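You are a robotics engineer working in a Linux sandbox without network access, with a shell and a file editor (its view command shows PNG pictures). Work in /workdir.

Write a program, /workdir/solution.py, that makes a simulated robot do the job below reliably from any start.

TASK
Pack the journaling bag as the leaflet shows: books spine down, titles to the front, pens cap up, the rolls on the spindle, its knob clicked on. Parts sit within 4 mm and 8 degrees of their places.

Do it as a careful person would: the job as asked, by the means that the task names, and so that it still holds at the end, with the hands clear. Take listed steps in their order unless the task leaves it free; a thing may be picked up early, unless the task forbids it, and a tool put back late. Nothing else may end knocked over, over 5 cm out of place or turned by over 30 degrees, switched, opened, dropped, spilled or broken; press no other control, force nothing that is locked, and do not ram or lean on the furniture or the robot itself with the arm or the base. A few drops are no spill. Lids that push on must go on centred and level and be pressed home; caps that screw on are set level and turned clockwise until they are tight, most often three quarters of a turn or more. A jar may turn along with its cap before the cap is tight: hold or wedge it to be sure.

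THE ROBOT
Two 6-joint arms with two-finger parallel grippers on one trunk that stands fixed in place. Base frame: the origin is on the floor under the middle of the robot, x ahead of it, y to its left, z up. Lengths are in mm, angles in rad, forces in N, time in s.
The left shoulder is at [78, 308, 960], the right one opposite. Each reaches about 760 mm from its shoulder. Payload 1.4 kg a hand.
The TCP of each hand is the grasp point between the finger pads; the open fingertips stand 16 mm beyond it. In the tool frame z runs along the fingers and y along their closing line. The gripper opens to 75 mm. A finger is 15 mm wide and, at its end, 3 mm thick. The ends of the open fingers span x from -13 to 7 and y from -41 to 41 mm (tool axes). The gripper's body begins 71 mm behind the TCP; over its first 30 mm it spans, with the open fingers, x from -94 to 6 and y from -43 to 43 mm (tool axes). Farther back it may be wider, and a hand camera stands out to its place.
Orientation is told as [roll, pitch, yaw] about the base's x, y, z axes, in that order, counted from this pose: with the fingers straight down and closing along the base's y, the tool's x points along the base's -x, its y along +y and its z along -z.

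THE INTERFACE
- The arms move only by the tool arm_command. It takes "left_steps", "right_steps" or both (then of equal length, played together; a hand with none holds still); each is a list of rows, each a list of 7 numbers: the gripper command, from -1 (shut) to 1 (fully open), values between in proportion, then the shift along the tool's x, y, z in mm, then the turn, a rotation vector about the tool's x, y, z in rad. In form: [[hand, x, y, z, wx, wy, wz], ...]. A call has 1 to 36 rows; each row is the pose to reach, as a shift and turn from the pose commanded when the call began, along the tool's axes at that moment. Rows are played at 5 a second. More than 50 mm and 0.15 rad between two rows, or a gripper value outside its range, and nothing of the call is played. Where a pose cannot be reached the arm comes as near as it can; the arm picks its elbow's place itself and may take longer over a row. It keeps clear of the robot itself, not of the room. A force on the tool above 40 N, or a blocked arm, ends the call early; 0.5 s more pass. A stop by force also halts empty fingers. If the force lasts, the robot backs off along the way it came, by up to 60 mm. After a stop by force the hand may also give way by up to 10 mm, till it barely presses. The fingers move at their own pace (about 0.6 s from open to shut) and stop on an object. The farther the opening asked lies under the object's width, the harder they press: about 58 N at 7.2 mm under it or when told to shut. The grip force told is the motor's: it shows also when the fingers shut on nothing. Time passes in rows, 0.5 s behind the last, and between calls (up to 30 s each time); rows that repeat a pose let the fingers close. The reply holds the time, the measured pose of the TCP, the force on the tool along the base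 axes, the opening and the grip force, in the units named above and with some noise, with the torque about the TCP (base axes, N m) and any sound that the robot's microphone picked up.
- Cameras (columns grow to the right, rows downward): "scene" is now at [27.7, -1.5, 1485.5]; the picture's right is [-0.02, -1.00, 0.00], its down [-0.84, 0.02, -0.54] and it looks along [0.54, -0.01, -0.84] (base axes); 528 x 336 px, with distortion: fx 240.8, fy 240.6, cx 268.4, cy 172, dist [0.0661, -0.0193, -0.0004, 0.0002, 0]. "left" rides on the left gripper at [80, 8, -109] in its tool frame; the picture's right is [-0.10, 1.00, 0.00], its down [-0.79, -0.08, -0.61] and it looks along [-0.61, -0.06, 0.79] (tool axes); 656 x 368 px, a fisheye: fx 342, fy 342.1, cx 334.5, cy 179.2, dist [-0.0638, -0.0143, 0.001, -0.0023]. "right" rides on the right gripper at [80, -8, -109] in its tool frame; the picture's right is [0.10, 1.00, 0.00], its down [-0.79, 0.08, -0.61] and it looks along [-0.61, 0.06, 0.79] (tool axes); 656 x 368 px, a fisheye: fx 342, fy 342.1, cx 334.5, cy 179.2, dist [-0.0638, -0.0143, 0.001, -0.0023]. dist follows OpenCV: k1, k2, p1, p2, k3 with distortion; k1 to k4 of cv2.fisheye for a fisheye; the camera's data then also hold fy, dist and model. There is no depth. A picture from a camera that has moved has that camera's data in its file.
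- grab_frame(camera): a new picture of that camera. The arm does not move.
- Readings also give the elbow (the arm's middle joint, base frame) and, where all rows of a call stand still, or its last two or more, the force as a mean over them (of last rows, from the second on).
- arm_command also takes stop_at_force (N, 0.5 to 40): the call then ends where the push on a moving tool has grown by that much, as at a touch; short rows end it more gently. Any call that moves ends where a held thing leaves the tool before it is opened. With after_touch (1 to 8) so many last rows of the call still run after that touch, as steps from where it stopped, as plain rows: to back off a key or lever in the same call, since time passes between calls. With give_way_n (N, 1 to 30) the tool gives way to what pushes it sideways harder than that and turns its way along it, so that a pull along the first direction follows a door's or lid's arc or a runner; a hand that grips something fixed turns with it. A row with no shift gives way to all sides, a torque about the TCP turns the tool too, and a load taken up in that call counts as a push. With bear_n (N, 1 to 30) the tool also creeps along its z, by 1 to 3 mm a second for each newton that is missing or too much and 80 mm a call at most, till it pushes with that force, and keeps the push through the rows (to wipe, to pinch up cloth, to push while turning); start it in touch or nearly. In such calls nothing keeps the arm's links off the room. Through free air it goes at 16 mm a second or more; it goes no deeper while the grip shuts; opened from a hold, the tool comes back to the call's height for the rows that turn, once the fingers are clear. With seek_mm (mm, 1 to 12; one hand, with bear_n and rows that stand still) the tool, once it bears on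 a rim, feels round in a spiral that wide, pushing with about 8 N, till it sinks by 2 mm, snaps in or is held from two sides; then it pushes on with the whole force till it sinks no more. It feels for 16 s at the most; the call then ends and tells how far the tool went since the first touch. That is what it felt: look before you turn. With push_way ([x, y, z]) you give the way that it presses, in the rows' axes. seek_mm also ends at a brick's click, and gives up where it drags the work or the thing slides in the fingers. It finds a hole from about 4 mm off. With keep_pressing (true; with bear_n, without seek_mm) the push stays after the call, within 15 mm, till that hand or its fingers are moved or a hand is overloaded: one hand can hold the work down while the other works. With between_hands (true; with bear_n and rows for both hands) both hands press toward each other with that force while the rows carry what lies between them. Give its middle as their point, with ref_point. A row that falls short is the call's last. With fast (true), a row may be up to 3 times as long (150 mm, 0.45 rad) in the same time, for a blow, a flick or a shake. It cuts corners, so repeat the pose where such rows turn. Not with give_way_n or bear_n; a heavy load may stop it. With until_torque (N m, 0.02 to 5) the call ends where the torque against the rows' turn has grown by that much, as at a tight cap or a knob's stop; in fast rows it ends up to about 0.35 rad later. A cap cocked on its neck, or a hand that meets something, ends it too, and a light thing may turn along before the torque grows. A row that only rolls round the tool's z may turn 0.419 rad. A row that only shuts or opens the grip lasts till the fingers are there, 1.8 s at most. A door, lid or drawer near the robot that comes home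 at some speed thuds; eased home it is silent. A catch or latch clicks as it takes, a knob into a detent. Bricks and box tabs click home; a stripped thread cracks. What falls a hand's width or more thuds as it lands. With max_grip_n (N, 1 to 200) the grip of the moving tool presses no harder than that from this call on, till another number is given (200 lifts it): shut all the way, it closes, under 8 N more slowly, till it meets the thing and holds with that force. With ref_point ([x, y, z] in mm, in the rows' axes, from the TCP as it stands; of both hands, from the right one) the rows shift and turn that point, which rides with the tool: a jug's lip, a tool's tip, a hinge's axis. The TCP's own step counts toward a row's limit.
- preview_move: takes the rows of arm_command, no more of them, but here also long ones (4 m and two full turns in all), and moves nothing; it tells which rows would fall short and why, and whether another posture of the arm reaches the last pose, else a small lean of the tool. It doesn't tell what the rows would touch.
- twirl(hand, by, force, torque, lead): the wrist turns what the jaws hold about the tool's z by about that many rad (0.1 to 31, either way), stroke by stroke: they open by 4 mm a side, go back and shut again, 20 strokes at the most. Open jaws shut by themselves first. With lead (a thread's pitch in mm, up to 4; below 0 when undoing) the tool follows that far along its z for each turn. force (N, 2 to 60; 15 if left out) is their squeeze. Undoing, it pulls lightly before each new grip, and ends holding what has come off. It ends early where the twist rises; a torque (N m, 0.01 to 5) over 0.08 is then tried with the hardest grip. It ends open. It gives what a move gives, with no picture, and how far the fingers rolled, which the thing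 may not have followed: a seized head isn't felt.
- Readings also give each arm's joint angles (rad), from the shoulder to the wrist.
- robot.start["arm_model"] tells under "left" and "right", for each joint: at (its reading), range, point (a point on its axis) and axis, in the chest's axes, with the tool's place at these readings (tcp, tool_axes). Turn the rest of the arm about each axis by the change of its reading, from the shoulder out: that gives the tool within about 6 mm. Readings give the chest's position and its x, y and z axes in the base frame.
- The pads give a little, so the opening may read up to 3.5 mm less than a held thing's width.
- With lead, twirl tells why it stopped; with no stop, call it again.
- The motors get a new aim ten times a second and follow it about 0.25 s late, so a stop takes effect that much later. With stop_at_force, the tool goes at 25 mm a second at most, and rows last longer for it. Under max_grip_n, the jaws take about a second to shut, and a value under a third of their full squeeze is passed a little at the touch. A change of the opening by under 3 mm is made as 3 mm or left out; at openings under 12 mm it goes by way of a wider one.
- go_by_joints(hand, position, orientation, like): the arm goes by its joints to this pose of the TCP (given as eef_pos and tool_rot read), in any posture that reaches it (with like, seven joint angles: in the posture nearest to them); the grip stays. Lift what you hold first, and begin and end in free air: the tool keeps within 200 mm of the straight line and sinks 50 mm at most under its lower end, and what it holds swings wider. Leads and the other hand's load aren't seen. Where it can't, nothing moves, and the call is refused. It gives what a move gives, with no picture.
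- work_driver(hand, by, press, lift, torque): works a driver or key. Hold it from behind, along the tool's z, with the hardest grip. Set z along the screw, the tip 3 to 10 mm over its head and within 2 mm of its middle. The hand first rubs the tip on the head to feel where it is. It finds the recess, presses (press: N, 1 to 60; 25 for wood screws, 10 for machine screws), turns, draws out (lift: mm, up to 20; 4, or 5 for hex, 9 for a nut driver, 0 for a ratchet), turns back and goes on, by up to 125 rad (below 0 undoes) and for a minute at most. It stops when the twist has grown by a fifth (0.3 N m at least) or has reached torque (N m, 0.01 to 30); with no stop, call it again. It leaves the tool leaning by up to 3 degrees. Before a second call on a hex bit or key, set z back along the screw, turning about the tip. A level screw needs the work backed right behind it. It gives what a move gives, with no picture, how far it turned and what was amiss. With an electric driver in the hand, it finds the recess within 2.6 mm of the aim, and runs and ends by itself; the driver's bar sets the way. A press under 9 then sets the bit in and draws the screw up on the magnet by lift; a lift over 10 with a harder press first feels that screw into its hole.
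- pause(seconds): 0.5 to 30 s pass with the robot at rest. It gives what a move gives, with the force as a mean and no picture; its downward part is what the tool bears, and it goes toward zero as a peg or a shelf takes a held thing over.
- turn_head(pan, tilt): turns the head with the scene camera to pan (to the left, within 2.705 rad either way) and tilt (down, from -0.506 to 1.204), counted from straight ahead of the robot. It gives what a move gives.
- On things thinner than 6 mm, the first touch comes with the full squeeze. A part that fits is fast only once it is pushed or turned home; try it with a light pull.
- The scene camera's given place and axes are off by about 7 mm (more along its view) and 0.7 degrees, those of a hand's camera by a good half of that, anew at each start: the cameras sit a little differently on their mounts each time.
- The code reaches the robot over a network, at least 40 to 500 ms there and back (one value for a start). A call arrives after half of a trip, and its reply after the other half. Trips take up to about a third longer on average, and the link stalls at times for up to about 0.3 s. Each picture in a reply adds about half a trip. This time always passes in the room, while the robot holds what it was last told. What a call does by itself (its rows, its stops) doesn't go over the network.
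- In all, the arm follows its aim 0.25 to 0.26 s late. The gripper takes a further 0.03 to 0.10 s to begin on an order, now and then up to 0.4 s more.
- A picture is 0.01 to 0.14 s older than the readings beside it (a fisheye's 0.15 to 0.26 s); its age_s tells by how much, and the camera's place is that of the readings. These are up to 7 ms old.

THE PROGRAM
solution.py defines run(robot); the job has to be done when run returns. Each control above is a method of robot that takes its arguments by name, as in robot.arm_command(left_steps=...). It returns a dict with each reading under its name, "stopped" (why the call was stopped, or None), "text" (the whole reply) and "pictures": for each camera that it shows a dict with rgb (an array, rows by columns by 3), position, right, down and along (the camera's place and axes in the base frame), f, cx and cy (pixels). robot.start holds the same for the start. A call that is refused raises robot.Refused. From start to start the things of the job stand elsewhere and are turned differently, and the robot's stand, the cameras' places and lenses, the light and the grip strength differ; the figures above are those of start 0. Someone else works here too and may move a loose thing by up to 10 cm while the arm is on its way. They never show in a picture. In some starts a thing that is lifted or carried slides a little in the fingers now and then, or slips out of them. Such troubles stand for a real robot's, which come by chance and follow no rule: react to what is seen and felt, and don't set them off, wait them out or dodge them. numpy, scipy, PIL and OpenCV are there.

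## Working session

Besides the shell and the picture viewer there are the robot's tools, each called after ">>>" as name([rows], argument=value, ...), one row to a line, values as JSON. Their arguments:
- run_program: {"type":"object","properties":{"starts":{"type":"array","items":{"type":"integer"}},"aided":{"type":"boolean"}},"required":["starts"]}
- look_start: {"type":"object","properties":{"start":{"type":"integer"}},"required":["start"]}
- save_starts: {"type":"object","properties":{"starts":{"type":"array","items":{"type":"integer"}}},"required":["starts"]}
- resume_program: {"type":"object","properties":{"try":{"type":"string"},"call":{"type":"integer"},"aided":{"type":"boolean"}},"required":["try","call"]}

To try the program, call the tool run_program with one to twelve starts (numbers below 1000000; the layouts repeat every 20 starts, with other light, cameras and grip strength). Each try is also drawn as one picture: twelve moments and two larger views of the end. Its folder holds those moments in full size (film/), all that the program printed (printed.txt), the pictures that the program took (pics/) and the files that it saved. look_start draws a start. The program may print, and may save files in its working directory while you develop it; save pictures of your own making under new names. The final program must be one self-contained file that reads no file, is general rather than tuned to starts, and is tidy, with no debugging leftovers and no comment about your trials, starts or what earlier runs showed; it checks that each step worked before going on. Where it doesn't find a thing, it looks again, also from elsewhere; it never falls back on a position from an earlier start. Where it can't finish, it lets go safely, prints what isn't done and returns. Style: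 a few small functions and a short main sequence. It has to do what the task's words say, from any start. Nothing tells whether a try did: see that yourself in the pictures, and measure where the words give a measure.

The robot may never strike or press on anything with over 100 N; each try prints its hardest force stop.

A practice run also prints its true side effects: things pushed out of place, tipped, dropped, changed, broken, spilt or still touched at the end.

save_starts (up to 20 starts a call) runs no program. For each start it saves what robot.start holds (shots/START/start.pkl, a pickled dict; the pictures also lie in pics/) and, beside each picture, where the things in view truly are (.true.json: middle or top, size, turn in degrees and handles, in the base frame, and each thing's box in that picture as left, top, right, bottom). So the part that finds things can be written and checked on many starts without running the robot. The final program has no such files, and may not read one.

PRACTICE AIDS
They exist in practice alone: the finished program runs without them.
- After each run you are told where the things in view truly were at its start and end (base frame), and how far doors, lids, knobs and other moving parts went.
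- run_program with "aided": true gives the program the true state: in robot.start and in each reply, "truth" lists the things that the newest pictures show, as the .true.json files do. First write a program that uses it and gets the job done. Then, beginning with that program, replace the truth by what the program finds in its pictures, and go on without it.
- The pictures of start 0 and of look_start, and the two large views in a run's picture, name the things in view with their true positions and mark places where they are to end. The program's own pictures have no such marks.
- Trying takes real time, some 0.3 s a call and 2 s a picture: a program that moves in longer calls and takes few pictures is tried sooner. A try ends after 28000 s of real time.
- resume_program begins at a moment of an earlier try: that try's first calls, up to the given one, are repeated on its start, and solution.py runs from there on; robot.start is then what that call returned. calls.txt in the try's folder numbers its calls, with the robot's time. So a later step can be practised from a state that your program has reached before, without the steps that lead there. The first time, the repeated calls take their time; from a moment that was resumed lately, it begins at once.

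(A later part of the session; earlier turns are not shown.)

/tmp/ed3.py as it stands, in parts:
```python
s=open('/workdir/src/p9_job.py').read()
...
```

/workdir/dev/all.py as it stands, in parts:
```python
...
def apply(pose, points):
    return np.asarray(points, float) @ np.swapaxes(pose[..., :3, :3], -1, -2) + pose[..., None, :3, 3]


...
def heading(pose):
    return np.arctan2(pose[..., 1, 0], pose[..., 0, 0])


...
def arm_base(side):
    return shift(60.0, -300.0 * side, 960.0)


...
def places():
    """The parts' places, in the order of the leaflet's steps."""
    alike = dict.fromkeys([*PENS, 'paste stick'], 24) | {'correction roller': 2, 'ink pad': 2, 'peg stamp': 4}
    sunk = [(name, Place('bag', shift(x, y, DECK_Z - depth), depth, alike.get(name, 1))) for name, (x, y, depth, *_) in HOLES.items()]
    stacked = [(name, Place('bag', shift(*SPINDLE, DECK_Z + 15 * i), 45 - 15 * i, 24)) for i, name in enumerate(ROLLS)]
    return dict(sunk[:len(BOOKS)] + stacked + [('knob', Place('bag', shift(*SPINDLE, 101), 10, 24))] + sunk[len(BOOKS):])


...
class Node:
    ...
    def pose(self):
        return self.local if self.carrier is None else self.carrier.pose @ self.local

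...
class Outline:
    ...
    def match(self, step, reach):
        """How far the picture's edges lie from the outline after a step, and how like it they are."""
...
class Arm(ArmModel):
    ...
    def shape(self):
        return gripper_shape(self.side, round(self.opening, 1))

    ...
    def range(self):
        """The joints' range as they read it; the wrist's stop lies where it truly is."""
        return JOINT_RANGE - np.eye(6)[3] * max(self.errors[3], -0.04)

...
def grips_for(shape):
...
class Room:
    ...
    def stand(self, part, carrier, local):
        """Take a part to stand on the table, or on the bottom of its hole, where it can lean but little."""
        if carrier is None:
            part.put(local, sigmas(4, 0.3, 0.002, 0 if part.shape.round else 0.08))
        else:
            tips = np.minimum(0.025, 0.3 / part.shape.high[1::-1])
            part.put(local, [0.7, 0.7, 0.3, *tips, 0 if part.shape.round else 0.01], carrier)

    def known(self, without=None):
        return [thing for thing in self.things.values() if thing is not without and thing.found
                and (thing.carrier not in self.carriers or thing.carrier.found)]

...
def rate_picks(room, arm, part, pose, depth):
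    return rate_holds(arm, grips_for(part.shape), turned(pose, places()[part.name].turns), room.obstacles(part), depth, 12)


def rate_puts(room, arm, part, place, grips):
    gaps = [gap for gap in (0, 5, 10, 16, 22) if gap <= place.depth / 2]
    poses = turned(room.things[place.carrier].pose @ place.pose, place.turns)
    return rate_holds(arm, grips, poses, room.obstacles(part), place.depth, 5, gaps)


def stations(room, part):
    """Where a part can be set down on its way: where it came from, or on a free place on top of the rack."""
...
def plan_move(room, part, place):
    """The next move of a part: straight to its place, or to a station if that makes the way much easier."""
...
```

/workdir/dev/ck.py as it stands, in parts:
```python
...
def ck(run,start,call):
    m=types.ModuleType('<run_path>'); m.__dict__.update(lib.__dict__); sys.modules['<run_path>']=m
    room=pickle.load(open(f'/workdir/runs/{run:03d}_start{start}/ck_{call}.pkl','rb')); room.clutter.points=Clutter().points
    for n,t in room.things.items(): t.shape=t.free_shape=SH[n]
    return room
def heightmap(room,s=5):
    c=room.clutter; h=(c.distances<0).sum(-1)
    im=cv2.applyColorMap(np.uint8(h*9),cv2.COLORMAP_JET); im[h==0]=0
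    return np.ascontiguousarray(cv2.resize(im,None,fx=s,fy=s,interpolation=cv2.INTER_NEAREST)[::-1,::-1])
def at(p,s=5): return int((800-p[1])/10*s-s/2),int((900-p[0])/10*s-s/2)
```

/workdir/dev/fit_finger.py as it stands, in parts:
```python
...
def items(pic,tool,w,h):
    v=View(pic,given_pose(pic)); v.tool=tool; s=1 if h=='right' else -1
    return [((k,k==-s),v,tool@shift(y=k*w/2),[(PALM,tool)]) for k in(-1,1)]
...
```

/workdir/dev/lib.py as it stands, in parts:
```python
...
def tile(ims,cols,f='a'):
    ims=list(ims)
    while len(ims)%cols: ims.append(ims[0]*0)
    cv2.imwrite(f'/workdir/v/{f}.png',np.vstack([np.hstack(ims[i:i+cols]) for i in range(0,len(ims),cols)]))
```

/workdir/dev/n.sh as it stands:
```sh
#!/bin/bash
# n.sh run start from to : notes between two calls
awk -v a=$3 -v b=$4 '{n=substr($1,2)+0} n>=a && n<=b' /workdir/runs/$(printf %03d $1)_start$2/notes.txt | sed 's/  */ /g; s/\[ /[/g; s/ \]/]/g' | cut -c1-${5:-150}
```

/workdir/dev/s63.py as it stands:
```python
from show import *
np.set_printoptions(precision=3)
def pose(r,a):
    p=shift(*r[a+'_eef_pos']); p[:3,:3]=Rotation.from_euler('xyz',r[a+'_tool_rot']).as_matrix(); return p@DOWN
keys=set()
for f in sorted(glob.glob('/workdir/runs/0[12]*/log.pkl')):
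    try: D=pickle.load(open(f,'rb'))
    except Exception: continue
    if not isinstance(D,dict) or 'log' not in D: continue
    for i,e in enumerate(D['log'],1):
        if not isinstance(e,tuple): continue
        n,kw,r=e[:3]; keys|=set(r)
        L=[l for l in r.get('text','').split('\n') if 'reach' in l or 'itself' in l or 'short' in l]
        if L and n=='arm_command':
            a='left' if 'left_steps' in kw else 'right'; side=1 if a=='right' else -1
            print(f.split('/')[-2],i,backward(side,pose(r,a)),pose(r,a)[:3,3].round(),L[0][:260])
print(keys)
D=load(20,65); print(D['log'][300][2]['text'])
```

```bash
cd /workdir; dev/n.sh 20 62 149 214 140; dev/n.sh 20 67 395 406; cat dev/ck.py dev/show.py
```

```text
[149] look l bag:0.59/984/1.6 block:0.61/405/0.7 teal r:0.74/386/1.4 leafle:0.32>0.51/65/3.4
[149] PACKED teal roll [1.3 0. 0.] [-0.1 0.5]
[149] ===== cream roll
[149] PLAN cream roll left 1.7 w41 [-0.8 -3. 18.1] [0.1 0.4 -0.9] bag [85. 32.]
[151] look l rack:0.63/374/1.4 cream :0.66/392/1.5 knob:0.40/198/1.3
[153] look l rack:0.65/449/0.6 cream :0.60/394/0.9 knob:0.39/213/2.9
[156] look l rack:0.65/422/0.4 cream :0.51/402/2.3
[156] taken 40.9 [-0.9 0.1 1.1 -0.2 -0. -0.3]
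[156] insertion cost 1.1 gap 5
[158] look l bag:0.50/890/2.1 block:0.64/644/0.9 cream :0.38/406/1.5 leafle:0.42>0.57/508/10.6 correc:0.56/107/7.3 ink pa:0.47/177/1.0
[160] look l bag:0.25>0.38/1036/9.0 block:0.14>0.50/576/2.0 cream :0.36/379/1.4 leafle:0.52/471/1.7 correc:0.31>0.53/108/5.0 ink pa:0.39>0.4
[160] hover [0. -0.] [-0. 0.] xyz [3.2 5.4 6.] deg [1.3 -1.4 -0.3] F [-1.1 0.1 -1.5]
[161] push [0. -0. -2. 1. 0. 0. -5.] xyz [1.1 0.9 -6.8] deg [-0. -0.1 0.] F [2.1 -0.9 6.1]
[162] look l bag:0.15>0.51/1123/6.9 block:0.63/474/3.0 cream :0.15>0.48/402/3.4 leafle:0.50/434/1.1 correc:0.44>0.49/113/0.8 ink pa:0.47/167
[163] push [0. 0. -9. 0. 0. 0. -4.] xyz [0.3 -0.6 -9.3] deg [21.7 -11.8 -0.2] F [0.7 -2. 4.8]
[163] ENTER cream roll True (0.18, 4.5, 5.0, 4.5, 0.0, 1.0)
[164] slide -25 [-4.4 4.8 -9.4] [0. -1.3 4.4]
[165] slide -37 [-3.5 4. -10.8] [0. 0.1 8.4]
[166] slide -45 [-3.6 3.9 -11.5] [-1.2 1.7 8.1]
[166] SINK cream roll False xyz [0.8 0.8 -11.4] deg [20.7 -11.8 0.1] F [-1.2 1.7 8.1]
[167] slide 12 [-6.9 7.1 -0.1] [-1.2 0.9 0.]
[169] look l bag:0.51/1076/0.7 block:0.62/507/0.6 cream :0.42/389/0.5 leafle:0.52/450/0.6 correc:0.45/102/2.3 ink pa:0.47/158/0.4
[169] hover [-0. 0.] [0. -0.] xyz [-2.3 -3.3 1.6] deg [16.7 -10.6 -0.2] F [2. -0.8 0.4]
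[170] push [-0. 0. -2. 1. 0. 0. -5.] xyz [-1.5 0.2 -11.2] deg [18.6 -10.6 0.2] F [-1.3 0.7 2.6]
[171] look l bag:0.54/1097/1.4 block:0.65/432/0.5 cream :0.50/399/0.7 leafle:0.52/464/0.2 correc:0.42>0.46/106/3.5 ink pa:0.46/162/0.5
[172] push [0. 0. -9. 0. 0. 0. -4.] xyz [0.4 -0.2 -10.3] deg [18.9 -11. 0.1] F [0.9 -0.4 4.3]
[172] ENTER cream roll True (0.1, 4.5, 5.0, 3.0, 0.0, 1.0)
[173] slide -25 [-3.5 3.1 -10.6] [-0.2 1. 4.4]
[174] slide -37 [-3.7 3.1 -11.1] [0. 0.5 5.6]
[175] slide -45 [-4.1 3.2 -12.1] [0.6 0.1 9.5]
[175] SINK cream roll False xyz [1.3 -0.1 -12.1] deg [18.2 -10.8 0.1] F [0.6 0.1 9.5]
[176] slide 12 [-5.6 5.2 1.4] [-1.3 1.4 0.1]
[178] look l bag:0.50/1087/1.7 block:0.63/497/1.3 cream :0.43/383/0.5 leafle:0.52/474/0.4 correc:0.50/113/0.2 ink pa:0.49/163/0.4
[178] hover [0. 0.] [-0. -0.] xyz [-1. -1.2 2.1] deg [17.4 -10.4 -0.1] F [-0.5 -0.6 -0.7]
[179] push [0. 0. -2. 1. 0. 0. -1.5] xyz [-1.6 -1.8 -6.9] deg [16.6 -9.7 0.1] F [0.2 -0.6 1.1]
[180] look l bag:0.52/1072/0.6 block:0.63/473/0.7 cream :0.46/372/0.1 leafle:0.52/449/0.3 correc:0.43>0.55/107/2.6 ink pa:0.47/163/1.3
[181] push [0. 0. -9. 0. 0. 0. -4.] xyz [0.1 -1. -12.2] deg [16.9 -9.9 0.2] F [2.3 -2.4 5.6]
[181] ENTER cream roll True (0.18, 3.0, 1.5, 0.45, 0.0, 0.0)
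[182] slide -25 [-3.9 3.4 -11.8] [-0.9 2.1 2.4]
[183] slide -37 [-3.6 2.9 -13.1] [-1. -0.4 6.7]
[184] slide -45 [-3.6 2.9 -13.5] [-0.2 1.1 6.1]
[184] SINK cream roll False xyz [1.2 0.1 -13.5] deg [16.5 -9.6 0.1] F [-0.2 1.1 6.1]
[185] slide 12 [-7.2 6.3 0.7] [-0.3 0. -1.9]
[187] look l bag:0.51/1102/0.6 block:0.65/484/0.4 cream :0.43/380/0.8 leafle:0.52/474/0.1 correc:0.50/109/0.2 ink pa:0.49/165/0.4
[187] hover [0. -0.] [-0. 0.] xyz [-0.6 -1. 6.1] deg [16.7 -10.4 0.] F [1.6 -2.2 -0.1]
[188] push [0. -0. -2. 1. 0. 0. -5.] xyz [-0.8 -0.1 -13.6] deg [14.4 -8.3 0.1] F [2.3 -1.1 4.8]
[189] look l bag:0.50/1165/1.2 block:0.63/466/0.9 cream :0.49/402/0.6 leafle:0.51/446/0.3 correc:0.46>0.52/109/3.1 ink pa:0.46/162/0.4
[190] push [0. 0. -9. 0. 0. 0. -4.] xyz [0.8 0.3 -12.6] deg [14.9 -8.6 -0.] F [0.8 0. 1.9]
[190] ENTER cream roll True (0.14, 3.0, 5.0, 3.0, 0.75, 1.0)
[191] slide -25 [-3.2 2.9 -12.6] [1.6 -1.5 3.1]
[192] slide -37 [-2.4 2.1 -13.6] [0.4 -0.6 9.2]
[193] slide -45 [-2.8 1.9 -14.6] [-1.6 1.3 6.4]
[193] SINK cream roll False xyz [1.5 0.6 -14.7] deg [14.6 -8.4 0.] F [-1.6 1.3 6.4]
[194] slide 12 [-5.6 5.1 1.1] [-0.9 0.2 -1.9]
[196] look l bag:0.51/1115/1.0 block:0.64/481/0.5 cream :0.40/361/0.8 leafle:0.52/474/0.1 correc:0.49/109/0.1 ink pa:0.50/165/0.4
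[196] hover [-0. 0.] [0. -0.] xyz [-1.3 -2.1 5.1] deg [14.3 -8.9 -0.2] F [1.3 -1.3 0.1]
[197] push [-0. 0. -2. 1. 0. 0. -5.] xyz [-0.7 0. -14.7] deg [12.5 -7.4 0.2] F [0.1 -0.7 1.]
[198] look l bag:0.52/1168/1.2 block:0.65/456/0.9 cream :0.50/379/0.4 leafle:0.51/459/0.3 correc:0.42>0.54/108/2.7 ink pa:0.47/162/0.4
[199] push [0. 0. -9. 0. 0. 0. -4.] xyz [0.5 0. -13.7] deg [13.1 -7.8 0.1] F [0.3 1.2 1.9]
[199] ENTER cream roll True (0.1, 4.5, 5.0, 4.5, 0.0, 1.0)
[200] slide -25 [-2. 1.5 -14.2] [0.9 0.5 2.7]
[201] slide -37 [-2.1 1.6 -14.6] [0. 1.1 3.]
[202] slide -45 [-2.4 1.7 -15.3] [0.5 0.5 4.8]
[202] SINK cream roll False xyz [1.3 0.6 -15.4] deg [12.8 -7.5 0.1] F [0.5 0.5 4.8]
[203] slide 12 [-4.9 4.7 9.3] [2.3 -2.5 -0.8]
[205] look l bag:0.53/1094/1.4 block:0.62/581/0.3 cream :0.41/361/0.5 leafle:0.54/479/0.3 correc:0.49/108/0.2 ink pa:0.48/163/0.3
[205] hover [0. -0.] [-0. 0.] xyz [-2. -3. 12.] deg [11.6 -7.1 0.1] F [0.2 -0.3 0.5]
[206] push [0. -0. -2. 1. 0. 0. -5.] xyz [-0.6 -0.3 -16.9] deg [10.7 -6.2 0.1] F [1.8 -3.5 3.2]
[207] look l bag:0.50/1249/1.5 block:0.66/434/0.9 cream :0.54/364/0.5 leafle:0.50/451/0.1 correc:0.45>0.55/113/2.6 ink pa:0.48/165/0.4
[208] push [0. 0. -9. 0. 0. 0. -4.] xyz [0.9 0.2 -16.] deg [11.4 -6.6 -0.1] F [-1.2 1.5 1.9]
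[208] ENTER cream roll True (0.14, 3.0, 5.0, 3.0, 0.0, 1.0)
[209] slide -25 [-2.4 1.6 -15.6] [0.5 -0.4 2.]
[210] slide -37 [-2.6 1.9 -16.5] [1.2 -2.1 4.2]
[211] slide -45 [-2. 0.8 -24.] [-0.6 0.7 5.2]
[211] SINK cream roll True xyz [1.7 0.8 -24.2] deg [11.1 -6.4 -0.1] F [-0.6 0.7 5.2]
[214] look l bag:0.54/1308/1.4 block:0.66/545/0.4 cream :0.66/267/0.7 leafle:0.52/486/0.1 correc:0.51/112/0.1 ink pa:0.51/165/0.3
[214] PACKED cream roll [0.6 0.4 0.2] [0.1 -0.]
[214] ===== black roll
[214] PLAN black roll left 1.8 w41 [-4. 0. 17.6] [0.5 -0. -0.9] bag [85. 32.]
[395] look r bag:0.54/2202/1.6 rack:0.59/1435/3.4 block:0.52/130/0.4 eraser:0.51/301/0.5 peg st:0.36>0.43/75/1.7
[397] look r bag:0.53/2501/0.9 rack:0.63/1230/1.3 eraser:0.51/253/0.8
[397] hover [-2.1 -2.1] [10.6 10.6] xyz [-2.2 -3.4 7.4] deg [-10.3 9.6 0.2] F [-2. -0.5 -1.2]
[398] push [-2.1 -2.1 -2. 1. 0. 0. -3.] xyz [-1.3 -3. -1.7] deg [-10.6 10.5 0.1] F [-0.7 0.5 6.3]
[399] push [0. 0. -2. 1. 0.4 0.8 -3.] xyz [-0.6 -1.1 -1.9] deg [-10.7 10.6 0.1] F [-4.5 -2.3 4.6]
[400] push [0. 0. -9. 0. 0. 0. -4.] xyz [1.5 0.3 -18.1] deg [-0.2 0.3 -0.4] F [1.9 -0.3 0.8]
[400] ENTER eraser True (0.18, 3.0, 3.0, 0.9, 0.45, 1.0)
[401] slide -27 [0.3 1.2 -24.1] [0. -0.5 3.9]
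[401] SINK eraser True xyz [-1.7 0.5 -24.] deg [0.2 0.5 -0.1] F [0. -0.5 3.9]
[404] look r bag:0.55/2558/1.1 rack:0.62/1307/1.3 eraser:0.54/153/0.3
[404] PACKED eraser [-0.1 -0.1 -0.] [1.3 -0.6]
[404] ===== correction roller
[404] PLAN correction roller right 401.7 w12 [4. -0. 69.9] [-0.5 0. -0.9] bag [-40. -53.8]
[404] FAILED correction roller [712.1 -202.8 716.4] [0. -0.1]
[404] ===== peg stamp
[404] PLAN peg stamp right 4.8 w18 [1. 0. 54.5] [-0.1 0. -1.] bag [22. -53.8]
[406] look r bag:0.55/1721/1.6 block:0.58/609/0.9 peg st:0.67/243/0.6 correc:0.57/163/0.2
from show import *
import types, lib
def ck(run,start,call):
    m=types.ModuleType('<run_path>'); m.__dict__.update(lib.__dict__); sys.modules['<run_path>']=m
    room=pickle.load(open(f'/workdir/runs/{run:03d}_start{start}/ck_{call}.pkl','rb')); room.clutter.points=Clutter().points
    for n,t in room.things.items(): t.shape=t.free_shape=SH[n]
    return room
def heightmap(room,s=5):
    c=room.clutter; h=(c.distances<0).sum(-1)
    im=cv2.applyColorMap(np.uint8(h*9),cv2.COLORMAP_JET); im[h==0]=0
    return np.ascontiguousarray(cv2.resize(im,None,fx=s,fy=s,interpolation=cv2.INTER_NEAREST)[::-1,::-1])
def at(p,s=5): return int((800-p[1])/10*s-s/2),int((900-p[0])/10*s-s/2)
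# show.py run start cols scale call.. [-n] [-c name width]: pictures of a logged run with the fitted outlines
from lib import *
SH={'leaflet':leaflet_shape(),'bag':bag_shape(),'rack':rack_shape(),'block':block_shape()}|part_shapes()
def load(run,start):
    d=f'/workdir/runs/{int(run):03d}_start{start}'; D=pickle.load(open(d+'/log.pkl','rb')); D['dir']=d; return D
def picture(D,call):
    (cam,p),=D['log'][call-1][2]['pictures'].items(); p=dict(p)
    files=sorted([f for f in glob.glob(D['dir']+'/pics/*.png') if '/000_' not in f],key=lambda f:int(f.split('/')[-1].split('_')[0]))
    f=files[sum(e is not None and e[0]=='grab_frame' for e in D['log'][:call])-1+(D['log'][0] is None)]; assert cam in f.split('/')[-1]
    p['rgb']=cv2.imread(f)[...,::-1].copy(); return p
def shot(D,call): return [s for s in D['shots'] if s['call']==call][-1]
def view_of(D,call):
    s=shot(D,call); return View(picture(D,call),s['camera'],[(gripper_shape(a,round(w,1)),p) for a,w,p in s['arms']]),{n:(SH[n],p) for n,p in s['poses'].items()}
def outlines(D,call,names=None):
    v,sc=view_of(D,call)
    return v,[Outline(v,*sc[n],[x for k,x in sc.items() if k!=n],2000) for n in names or shot(D,call)['fits'] if n in sc]
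def draw(D,c,scale,bare=False,crop=None,gain=1.3):
    try: v,o=outlines(D,c)
    except IndexError: p=picture(D,c); v,o=View(p,given_pose(p),[]),[]
    if crop:
        n=[k for k in SH if k.startswith(crop[0])][0]; at=v.project(apply(inverse(v.pose)@shot(D,c)['poses'][n],[SH[n].centre]))[0]
        im=np.ascontiguousarray(overlay(v,[] if bare else o,scale,(at,crop[1]),gain))
    else:
        im=overlay(v,[] if bare else o,max(scale,1),gain=gain); im=cv2.resize(np.ascontiguousarray(im),(int(656*scale),int(368*scale)),interpolation=cv2.INTER_AREA)
    cv2.putText(im,str(c),(4,16),0,.55,(0,255,255),1); return im
if __name__=='__main__':
    a=sys.argv[1:]; crop=None
    if '-c' in a: i=a.index('-c'); crop=(a[i+1],int(a[i+2])); a=a[:i]+a[i+3:]
    bare='-n' in a; a=[x for x in a if x!='-n']; D=load(a[0],a[1])
    tile([draw(D,c,float(a[3]),bare,crop) for c in list(map(int,a[4:])) or [s['call'] for s in D['shots']]],int(a[2]))
```

```bash
cd /workdir; export OMP_NUM_THREADS=1 OPENBLAS_NUM_THREADS=1; cd dev; timeout 500 python s63.py | cut -c1-400 | tail -60
```

```text
020_start65 301 [ 0.782  0.044  2.516  0.536  1.727 -1.94 ] [ 279. -176.  821.] right hand out of reach, approached as far as the arm can: row 7 (row 7: the arm would meet the robot's body; short by 8.0 mm and 0.0 rad)
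020_start65 304 [ 0.778  0.037  2.523  0.537  1.724 -1.943] [ 278. -178.  821.] right hand out of reach, approached as far as the arm can: row 3 (row 3: the arm would meet the robot's body; short by 4.0 mm and 0.0 rad)
020_start68 237 [ 0.867  1.278  0.52   0.301  1.475 -0.05 ] [ 509. -250.  881.] left hand out of reach, approached as far as the arm can: row 1 (row 1: the arm is stretched; short by 0.0 mm and 0.07 rad)
{"right joints allow a turn about the tool's z of", 'stopped in row 10 (right hand)', 'every row is in reach', 'right hand would fall short', 'truth', 'the left wrist leant on something, up to 6 N', 'head pan, tilt', 'right_finger_force', 'left_mean force', 'pictures', 'taken', 'chest axes', 'stopped in row 6 (left hand)', 'stopped in row 12 (right hand)', 'the left tool went since the first touch
time_s: 795.1
left_eef_pos: [190.3, 502.8, 1051.5]
left_tool_rot: [0.038, -0.175, 0.986]
left_force: [-0.3, 0.2, 0.7]
left_wrist_torque: [0.01, -0.03, 0.01]
left_gripper_width: 36.6
left_finger_force: 0.1
left_joint angles: [-0.974, -0.072, 0.0, 1.593, 1.447, 1.613, 0.012]
left_elbow: [60.9, 301.0, 1223.1]
right_eef_pos: [279.0, -176.2, 821.0]
right_tool_rot: [0.014, 0.162, 2.719]
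right_force: [0.2, -0.8, 0.4]
right_wrist_torque: [0.0, 0.02, 0.02]
right_gripper_width: 59.1
right_finger_force: 0.0
right_joint angles: [0.782, 0.044, 0.0, 2.517, 0.536, 1.726, -1.939]
right_elbow: [82.0, -277.9, 1224.0]
right hand out of reach, approached as far as the arm can: row 7 (row 7: the arm would meet the robot's body; short by 8.0 mm and 0.0 rad)
right joints allow a turn about the tool's z of: [0.0, 0.0]
chest position: [-0.2, -0.1, 960.0]
chest axes: [[1.0, 0.0, 0.0], [0.0, 1.0, 0.0], [0.0, 0.0, 1.0]]
head pan, tilt: [0.002, 1.002]
```

```bash
cd /workdir/dev; export OMP_NUM_THREADS=1 OPENBLAS_NUM_THREADS=1; cat > s65.py <<'E'
from ck import *
room=ck(20,67,404)
p=room.things['correction roller']; print(p.pose.round(2), np.degrees(heading(p.pose)))
for n in ('bag','rack','block','leaflet','peg stamp','ink pad'): t=room.things[n]; print(n,t.pose[:3,3].round(),np.degrees(heading(t.pose)).round())
g=grips_for(p.shape)
for arm in room.arms:
    c,_,_=rate_picks(room,arm,p,p.pose,0); q=rate_puts(room,arm,p,places()[p.name],g)[0]
    print(arm.name, arm.errors[:6].round(3))
    for i in np.argsort(c)[:12]: print('  ',g.poses[i][:3,3].round(),g.poses[i][:3,2].round(2),g.widths[i].round(),'pick',c[i].round(1),'put',q[i].round(1),g.costs[i].round(1))
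print([s.pose[:2,3] for s in stations(room,p)])
im=heightmap(room)
for n,t in room.things.items():
    if t.found: cv2.circle(im,at(t.pose[:3,3]),3,(255,255,255),-1)
cv2.circle(im,at(p.pose[:3,3]),6,(255,0,255),1)
cv2.imwrite('/workdir/v/a.png',im)
E
rm -f ../v/a.png; python s65.py; ls ../runs/020_start67 | head -40
```

```text
[[  -1.     -0.05    0.    672.14]
 [   0.05   -1.     -0.   -256.6 ]
 [   0.     -0.      1.    749.39]
 [   0.      0.      0.      1.  ]] 177.30108970978947
bag [ 486. -157.  750.] -89.0
rack [537. 110. 750.] -90.0
block [ 508. -395.  750.] -90.0
leaflet [ 447. -546.  750.] -97.0
peg stamp [ 618. -344.  750.] 72.0
ink pad [ 392. -489.  750.] 49.0
left [ 0.01  0.03 -0.04 -0.03  0.03  0.02]
   [-8.  0. 63.] [ 1.  0. -0.] 12.0 pick inf put 35.0 6.2
   [-8.  0. 64.] [ 0.99  0.   -0.13] 12.0 pick inf put 2.4 5.6
   [-8.  0. 65.] [ 0.97  0.   -0.26] 12.0 pick inf put 0.6 5.1
   [-7.  0. 66.] [ 0.92  0.   -0.38] 12.0 pick inf put 0.6 4.6
   [-7.  0. 67.] [ 0.87  0.   -0.5 ] 12.0 pick inf put 0.7 2.7
   [-6.  0. 68.] [ 0.79  0.   -0.61] 12.0 pick inf put 0.7 2.3
   [-6.  0. 69.] [ 0.71  0.   -0.71] 12.0 pick inf put 0.7 2.0
   [-5.  0. 69.] [ 0.61  0.   -0.79] 12.0 pick inf put 0.7 1.7
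   [-4.  0. 70.] [ 0.5   0.   -0.87] 12.0 pick inf put 0.7 1.4
   [-3.  0. 70.] [ 0.38  0.   -0.92] 12.0 pick inf put 2.5 1.3
   [-2.  0. 71.] [ 0.26  0.   -0.97] 12.0 pick inf put inf 1.1
   [-1.  0. 71.] [ 0.13  0.   -0.99] 12.0 pick inf put inf 1.1
right [ 0.01 -0.01  0.   -0.01  0.02 -0.04]
   [-4.  0. 70.] [ 0.5   0.   -0.87] 12.0 pick 399.5 put 0.7 1.4
   [ 4. -0. 70.] [-0.5   0.   -0.87] 12.0 pick 399.5 put 0.7 1.4
   [ 3. -0. 70.] [-0.38  0.   -0.92] 12.0 pick 617.3 put 0.7 1.3
   [-3.  0. 70.] [ 0.38  0.   -0.92] 12.0 pick 617.3 put 0.7 1.3
   [ 4. -0. 57.] [-0.5   0.   -0.87] 15.0 pick 793.3 put 2.5 0.9
   [-4.  0. 57.] [ 0.5   0.   -0.87] 15.0 pick 793.3 put 2.5 0.9
   [ 3. -0. 57.] [-0.38  0.   -0.92] 15.0 pick 839.2 put 2.5 0.7
   [-3.  0. 57.] [ 0.38  0.   -0.92] 15.0 pick 839.2 put 2.5 0.7
   [-4.  0. 44.] [ 0.5   0.   -0.87] 15.0 pick 1349.5 put 4.5 0.8
   [ 4. -0. 44.] [-0.5   0.   -0.87] 15.0 pick 1349.5 put 4.5 0.8
   [ 3. -0. 44.] [-0.38  0.   -0.92] 15.0 pick 1711.7 put 4.0 0.6
   [-3.  0. 44.] [ 0.38  0.   -0.92] 15.0 pick 1711.7 put 4.0 0.6
[array([-60. , -38.5]), array([-60.,   0.]), array([-60. ,  37.5]), array([  0. , -38.5]), array([0., 0.]), array([ 0. , 37.5]), array([ 60. , -38.5]), array([60.,  0.]), array([60. , 37.5])]
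calls.txt
ck_122.pkl
ck_150.pkl
ck_189.pkl
ck_208.pkl
ck_241.pkl
ck_383.pkl
ck_404.pkl
ck_425.pkl
ck_452.pkl
ck_473.pkl
ck_497.pkl
ck_51.pkl
ck_74.pkl
ck_93.pkl
film
film.png
log.pkl
notes.txt
pics
printed.txt
solution.py
```

View /workdir/v/a.png

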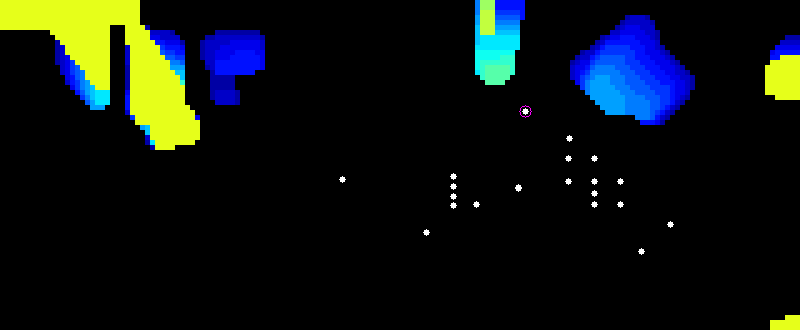

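View /workdir/runs/020_start67/film.png

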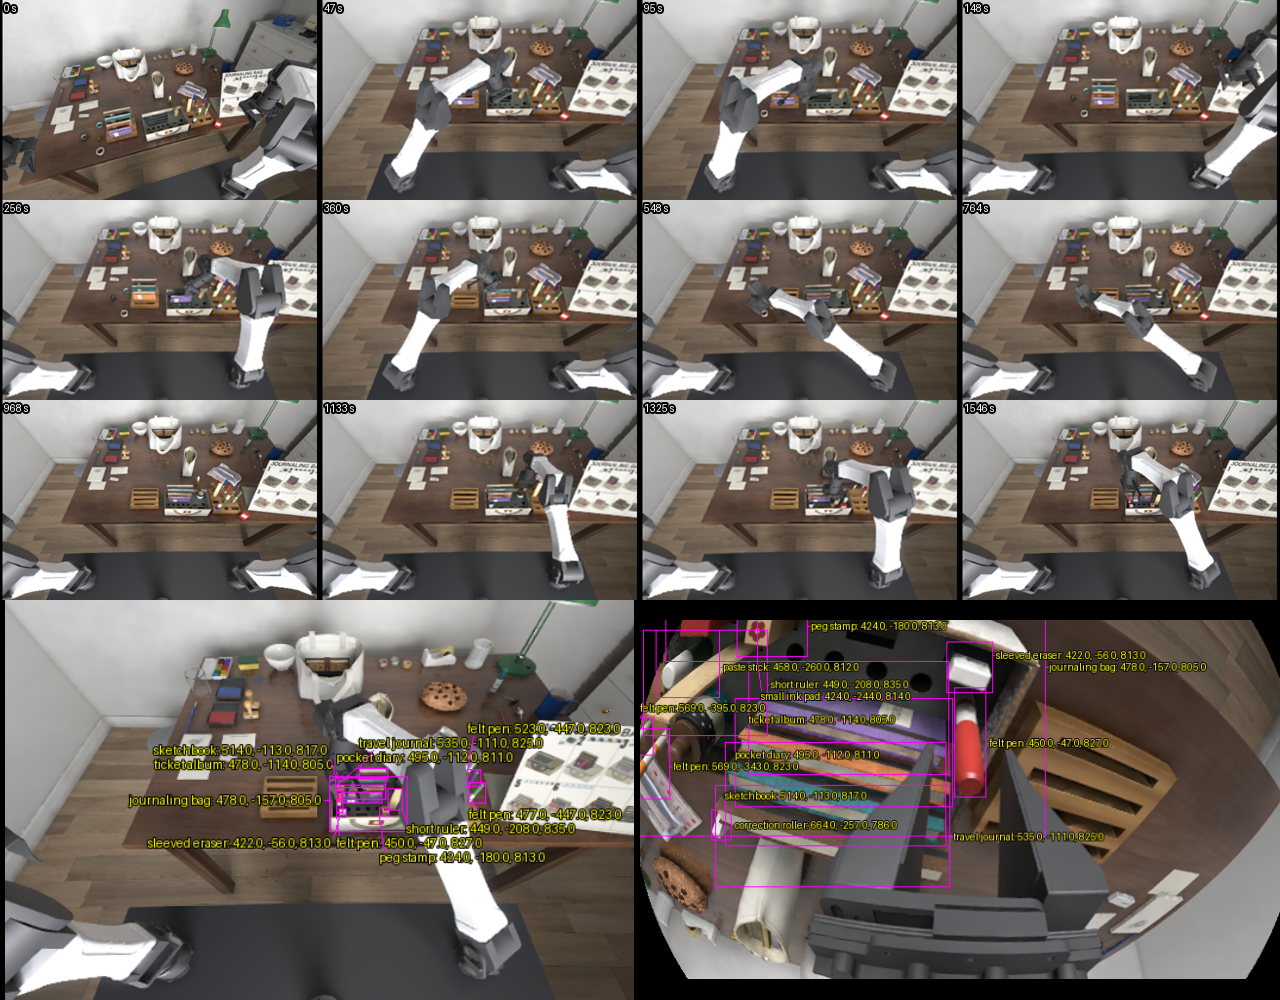

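```bash
cd /workdir/dev; cat t14.py; cat lib.py | head -60; ls ../shots
```

```text
# offline: the whole job on a kinematic robot with perfect sight
from sv import *
from fake import Fake
import lib
TN={'correction roller':'correction roller','peg stamp':'peg stamp','small ink pad':'ink pad'}
def setup(d):
    V,T,D=survey(d); n=int(d[-2:]); f=Fake(n%20); room=Room(f)
    mk=lambda s,p:View(p,s['camera'],[(gripper_shape(a,round(w,1)),q) for a,w,q in s['arms']])
    for c in room.carriers: c.put(V[-1][0]['poses'][c.name],np.zeros(6))
    L=pickle.load(open(d+'/loose.pkl','rb')); L['knob']=on_table(*KNOB[n],0)
    if n==35: L['black roll']=on_table(376,430,0)
    for t in truth(n%20):
        if t['name'] in TN: L[TN[t['name']]]=on_table(*t['centre'][:2],np.radians(t['yaw']))
    for k,p in L.items(): room.things[k].put(p,np.zeros(6))
    for e in V: room.chart(mk(*e))
    return room,f
if __name__=='__main__':
  for i in sys.argv[1:]:
    d=DIRS[int(i)]; room,f=setup(d); out=[]; t0=time.time()
    for name,place in places().items():
        part=room.things[name]
        if not part.found: out.append(name+' ???'); continue
        for k in range(3):
            p=plan_move(room,part,place); out.append(f"{name[:4]}:{p.arm.name[0]}{p.cost:.0f}{'' if p.place is place else '>'}")
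            room.stand(part,room.things[p.place.carrier],p.place.pose)
            if p.place is place: break
    print(d[-2:],' '.join(out),f'{time.time()-t0:.0f}s',flush=True)
import glob,pickle,json,time,sys
exec(compile(''.join(open(f).read() for f in sorted(glob.glob('/workdir/src/p[0-9]*.py'))),'/workdir/dev/all.py','exec'))
open('/workdir/dev/all.py','w').write(''.join(open(f).read() for f in sorted(glob.glob('/workdir/src/p[0-9]*.py'))))
np.set_printoptions(suppress=True,linewidth=170,precision=2)
def truth(s):
    T=[]
    for f in glob.glob(f'/workdir/shots/{s}/pics/*.true.json'):
        L=json.load(open(f))['things']
        if len(L)>len(T): T=L
    return T
def overlay(view,outs,s=2,crop=None,gain=1):
    im=cv2.resize(np.clip(view.picture['rgb'][...,::-1]*float(gain),0,255).astype(np.uint8),None,fx=s,fy=s,interpolation=cv2.INTER_CUBIC)
    k=im.shape[1]/view.size[0]
    for o in outs:
        if len(o.pixels)==0: continue
        d,l=o.match(np.zeros(6),2.)
        for p,a,b in zip(o.pixels,d,l):
            c=(0,255,0) if b>.3 and abs(a)<.7 else (0,255,255) if b>.3 else (0,0,255)
            cv2.circle(im,tuple(((p+.5)*k-.5).round().astype(int)),0 if s<2 else 1,c,-1)
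    if crop is not None:
        (x,y),w=crop; im=cv2.getRectSubPix(im,(int(w*s),int(w*s)),(float(x*s),float(y*s)))
    return im[::-1,::-1] if view.fisheye else im
def tile(ims,cols,f='a'):
    ims=list(ims)
    while len(ims)%cols: ims.append(ims[0]*0)
    cv2.imwrite(f'/workdir/v/{f}.png',np.vstack([np.hstack(ims[i:i+cols]) for i in range(0,len(ims),cols)]))
0
1
10
11
12
13
14
15
16
17
18
19
2
3
4
5
6
7
8
9
```

```bash
cd /workdir/dev; export OMP_NUM_THREADS=1 OPENBLAS_NUM_THREADS=1; cat sv.py; grep -n "PLAN" ../runs/0{17,18,19,20}_start*/notes.txt | awk '{for(i=1;i<=NF;i++) if($i=="left"||$i=="right"){ if($(i+1)>7) print $1,$3,$4,$i,$(i+1),$(NF-3),$(NF-2); break}}' | sed 's#../runs/##; s#/notes.txt:[0-9]*:# #' | column -t | head -90
```

```text
# survey data of runs 14/15
from lib import *
SH={'bag':bag_shape(),'rack':rack_shape(),'block':block_shape()}|part_shapes()
def survey(d):
    D=pickle.load(open(d+'/log.pkl','rb')); last=int(glob.glob(d+'/ck_*.pkl')[0].split('_')[-1][:-4]); V=[]
    for s in D['shots']:
        if s['call']>last: break
        p=dict(list(D['log'][s['call']-1][2]['pictures'].values())[0]); p['rgb']=cv2.imdecode(p['rgb'],1)
        V.append((s,p))
    T={}
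    for e in [(0,0,D['start'])]+D['log'][:last]:
        for t in e[2].get('truth',[]) if e else []:
            T.setdefault(t['name'] if 'name' in t else t,t)
    return V,T,D
DIRS=sorted(glob.glob('/workdir/runs/01[45]_*'))
if __name__=='__main__':
    for d in DIRS:
        V,T,D=survey(d); print(d[-11:],len(V),len(T))
        if d==DIRS[0] or d==DIRS[-1]:
            for k,t in T.items(): print('  ',str(t)[:200])
def views_of(d):
    V,T,D=survey(d); views=[]
    for s,p in V[1:]:
        v=View(p,s['camera']); v.hands=[(gripper_shape(a,round(w,1)),q) for a,w,q in s['arms']]; views.append(v)
    return views,{n:q for n,q in V[-1][0]['poses'].items()},T
KNOB={20:(414,335),21:(509,464),22:(318,437),23:(335,506),24:(485,542),25:(293,446),26:(296,371),27:(498,239),28:(353,345),29:(389,533),30:(392,269),31:(356,488),32:(299,452),34:(480,480),35:(460,543)}bash: column: command not found
```

```bash
cd /workdir/dev; grep "PLAN" ../runs/0{17,18,19,20}_start*/notes.txt | python -c "
import sys,re,collections
R=collections.defaultdict(list)
for l in sys.stdin:
    m=re.match(r'.*runs/(\d+)_start(\d+)/notes.txt:\[\d+\] PLAN (.*) (left|right) (\S+) w.*\] (bag|rack|block) ',l)
    if m and float(m[5])>7: R[(int(m[2])%20,m[2])].append(f'{m[3][:5]}:{m[4][0]}{float(m[5]):.0f}'+('>' if m[6]!='bag' else ''))
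for k in sorted(R): print(k,' '.join(R[k]))
"; grep -l "PACKED purple" ../runs/0*/notes.txt
```

```text
(0, '60') teal :l9> black:l9> black:l9>
(1, '41') trave:l9
(7, '47') teal :l10> teal :l10> black:l9>
(7, '67') teal :l10> black:l9> corre:r402
(8, '68') teal :l8> black:l9>
(10, '50') teal :l8> cream:l9>
(14, '54') ink p:r41 ink p:r41 ink p:r41 ink p:r41 ink p:r41 ink p:r41
(15, '55') peg s:r12
../runs/019_start51/notes.txt
../runs/019_start53/notes.txt
../runs/019_start56/notes.txt
../runs/020_start62/notes.txt
../runs/020_start63/notes.txt
```

```bash
cd /workdir/dev; export OMP_NUM_THREADS=1 OPENBLAS_NUM_THREADS=1; cat > t16.py <<'E'
# offline: plan costs over the whole job, from the first checkpoint of a run of each layout
from ck import *
def first(run,start):
    calls=sorted(int(f.split('_')[-1][:-4]) for f in glob.glob(f'/workdir/runs/{run:03d}_start{start}/ck_*.pkl'))
    return ck(run,start,calls[0])
SRC={k:(20,60+k) for k in range(10)}|{k:(19,40+k) for k in range(10,20)}
SRC[1]=(int(glob.glob('/workdir/runs/*_start41')[-1].split('/')[-1][:3]),41)
if __name__=='__main__':
  for i in sys.argv[1:]:
    room=first(*SRC[int(i)]); out=[]; t0=time.time()
    for name,place in places().items():
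        part=room.things[name]
        if not part.found: out.append(name+' ???'); room.stand(part,room.things['bag'],place.pose); continue
        for k in range(3):
            p=plan_move(room,part,place); out.append(f"{name[:3]}:{p.arm.name[0]}{p.cost:.0f}{'' if p.place is place else '>'}")
            if p.place.depth: room.stand(part,room.things[p.place.carrier],p.place.pose)
            else: room.stand(part,None,room.things[p.place.carrier].pose@p.place.pose)
            if p.place is place: break
    print(i,' '.join(out),f'{time.time()-t0:.0f}s',flush=True)
E
(python t16.py 0 1 2 3 4 5 6 7 8 9 > /tmp/f0.txt 2>&1 & python t16.py 10 11 12 13 14 15 16 17 18 19 > /tmp/f1.txt 2>&1; wait); cat /tmp/f0.txt /tmp/f1.txt
```

```text
0 tic:r1 poc:r4 ske:r6 tra:l6 tea:l9> tea:r4 cre:r2 bla:l8> bla:r3 kno:l5> kno:r1 era:r1 cor:r1 peg:r3 ink:r3 pas:r1 rul:r1 red:r1 ora:r1 gre:r1 blu:r1 pur:r1 27s
1 tic:l1 poc:l4 ske:l6 tra:l9 tea:l2 cre:l2 bla:l2 kno:l2 era:r2 cor:r18 peg:r1 ink:r9> ink:l3 pas:r1 rul:r1 red:r2 ora:r3 gre:r2 blu:r2 pur:r1 23s
2 tic:l1 poc:l3 ske:l3 tra:l3 tea:l2 cre:l2 bla:l2 kno:l1 era:r1 cor:r1 peg:r2 ink:r3 pas:r1 rul:r1 red:r1 ora:r1 gre:r1 blu:r1 pur:r1 19s
3 tic:l1 poc:l3 ske:l3 tra:l3 tea:l1 cre:l1 bla:l2 kno:l1 era:r1 cor:l1 peg:r4 ink:r2 pas:r1 rul:r1 red:r1 ora:r1 gre:r1 blu:r1 pur:r1 20s
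4 tic:l1 poc:l3 ske:l4 tra:l3 tea:l2 cre:l2 black roll ??? kno:l2 era:r2 cor:r1 peg:r1 ink:r1 pas:r1 rul:r1 red:r1 ora:r2 gre:r2 blu:r2 pur:r1 20s
5 tic:l1 poc:l3 ske:l3 tra:l3 tea:l2 cre:l2 bla:l2 kno:l1 era:r1 cor:r2 peg:r1 ink:r2 pas:r1 rul:r1 red:r1 ora:r1 gre:r1 blu:r1 pur:r1 20s
6 tic:l1 poc:l3 ske:l3 tra:l3 tea:l2 cre:l2 bla:l2 kno:l1 era:r1 cor:r1 peg:r1 ink:r2 pas:r1 rul:r1 red:r1 ora:r1 gre:r1 blu:r1 pur:r1 20s
7 tic:r2 poc:r4 ske:l6 tra:l5 tea:l10> tea:r4 cre:r2 bla:l9> bla:r4 kno:r3 era:r1 cor:r798 peg:r4 ink:r2 pas:r1 rul:r1 red:r1 ora:r1 gre:r1 blu:r2 pur:r1 25s
8 tic:r1 poc:r3 ske:r4 tra:r3 tea:l8> tea:r3 cre:r2 bla:l10> bla:r3 kno:l3 era:r1 cor:r1 peg:r1 ink:r1 pas:r1 rul:r1 red:r1 ora:r1 gre:r1 blu:r1 pur:r1 25s
9 tic:l1 poc:l3 ske:l3 tra:l3 tea:l2 cre:l1 bla:l1 kno:l1 era:l1 cor:l3 peg:r1 ink:r6 pas:r1 rul:r1 red:r2 ora:r2 gre:r1 blu:r2 pur:r1 20s
10 tic:r1 poc:r3 ske:r4 tra:r4 tea:l8> tea:r3 cre:l8> cre:r3 bla:l8> bla:r3 kno:l2 era:r1 cor:r2 peg:r1 ink:r3 pas:r1 rul:r1 red:r1 ora:r1 gre:r1 blu:r1 pur:r1 27s
11 tic:l1 poc:l3 ske:l3 tra:l3 tea:l2 cre:l2 bla:l2 kno:l1 era:r1 cor:r1 peg:r1 ink:r1 pas:r1 rul:r1 red:r1 ora:r1 gre:r1 blu:r1 pur:r1 20s
12 tic:l1 poc:l3 ske:l3 tra:l3 tea:l1 cre:l1 bla:l2 kno:l1 era:r1 cor:r1 peg:l1 ink:r7 pas:r1 rul:r1 red:r1 ora:r1 gre:r1 blu:r1 pur:r1 21s
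13 tic:l1 poc:l3 ske:l5 tra:l3 tea:l2 cre:l2 bla:l2 kno:l2 era:r1 cor:r1 peg:r1 ink:r1 pas:r1 rul:r1 red:r1 ora:r1 gre:r1 blu:r1 pur:r1 20s
14 tic:l1 poc:l3 ske:l4 tra:l4 tea:l2 cre:l2 bla:l2 kno:l2 era:r1 cor:r5 peg:r3 ink:r49 pas:r1 rul:r1 red:r1 ora:r1 gre:r1 blu:r1 pur:r1 20s
15 tic:l1 poc:l3 ske:l4 tra:l6 tea:l1 cre:l1 bla:l1 kno:l1 era:l2 cor:r3 peg:r4 ink:r4 pas:r1 rul:r1 red:l4 ora:r4 gre:r3 blu:r2 pur:r2 19s
16 tic:l1 poc:l3 ske:l3 tra:l3 tea:l1 cre:l1 bla:l1 kno:l1 era:r1 cor:l4 peg:r2 ink:r1 pas:r1 rul:r1 red:r1 ora:r1 gre:r1 blu:r1 pur:r1 19s
17 tic:l1 poc:l3 ske:l3 tra:l3 tea:l1 cre:l1 bla:l1 kno:l1 era:r1 cor:r2 peg:r1 ink:r2 pas:r1 rul:r1 red:r1 ora:r1 gre:r1 blu:r1 pur:r1 19s
18 tic:l1 poc:l4 ske:l5 tra:l6 tea:l2 cre:l2 bla:l2 knob ??? era:r1 cor:r2 peg:r1 ink:r1 pas:r1 rul:r1 red:r1 ora:r2 gre:r1 blu:r2 pur:r1 20s
19 tic:l1 poc:l3 ske:l4 tra:l3 tea:l2 cre:l1 bla:l2 kno:l1 era:r2 cor:l1 peg:r2 ink:r2 pas:r1 rul:r1 red:r1 ora:r2 gre:r1 blu:r1 pur:r1 20s
```

```bash
cd /workdir/dev; export OMP_NUM_THREADS=1 OPENBLAS_NUM_THREADS=1; cat > s66.py <<'E'
from t16 import *
def upto(i,stop):
    room=first(*SRC[i])
    for name,place in places().items():
        if name==stop: break
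        room.stand(room.things[name],room.things['bag'],place.pose)
    return room
def topview(room,p,s=1.2):
    im=np.zeros((int(600*s),int(900*s),3),np.uint8); c=p.pose[:3,3]
    px=lambda q:np.c_[(c[1]-q[:,1]+450)*s,(c[0]-q[:,0]+200)*s].astype(np.int32)
    h=(room.clutter.distances<0).sum(-1)
    for i,j in zip(*np.nonzero(h)): cv2.circle(im,tuple(px(room.clutter.points[i,j,:1])[0]),4,(0,0,60+10*int(h[i,j])),-1)
    for t in room.known():
        for so in t.shape.solids:
            q=apply(t.pose,so.corners); cv2.polylines(im,[cv2.convexHull(px(q))],True,(0,255,255) if t is p else (200,200,200),1)
    for a in room.arms: cv2.line(im,tuple(px(c[None])[0]),tuple(px(arm_base(a.side)[None,:3,3])[0]),(90,90,0),1)
    return im
if __name__=='__main__':
    ims=[]
    for i,n in ((7,'correction roller'),(14,'ink pad'),(1,'correction roller'),(1,'ink pad')):
        room=upto(i,n); p=room.things[n]; print(i,n,p.pose[:3,3],np.degrees(heading(p.pose))); ims.append(topview(room,p,.8))
    tile(ims,2)
E
rm -f ../v/a.png; python s66.py
```

```text
7 correction roller [ 669.96 -256.3   750.  ] 175.93653575206227
14 ink pad [ 565.47 -255.58  750.  ] 64.6729532998405
1 correction roller [ 518.35 -379.59  750.  ] 45.93383566169768
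1 ink pad [ 460.   -403.21  750.  ] -5.468400611612545
```

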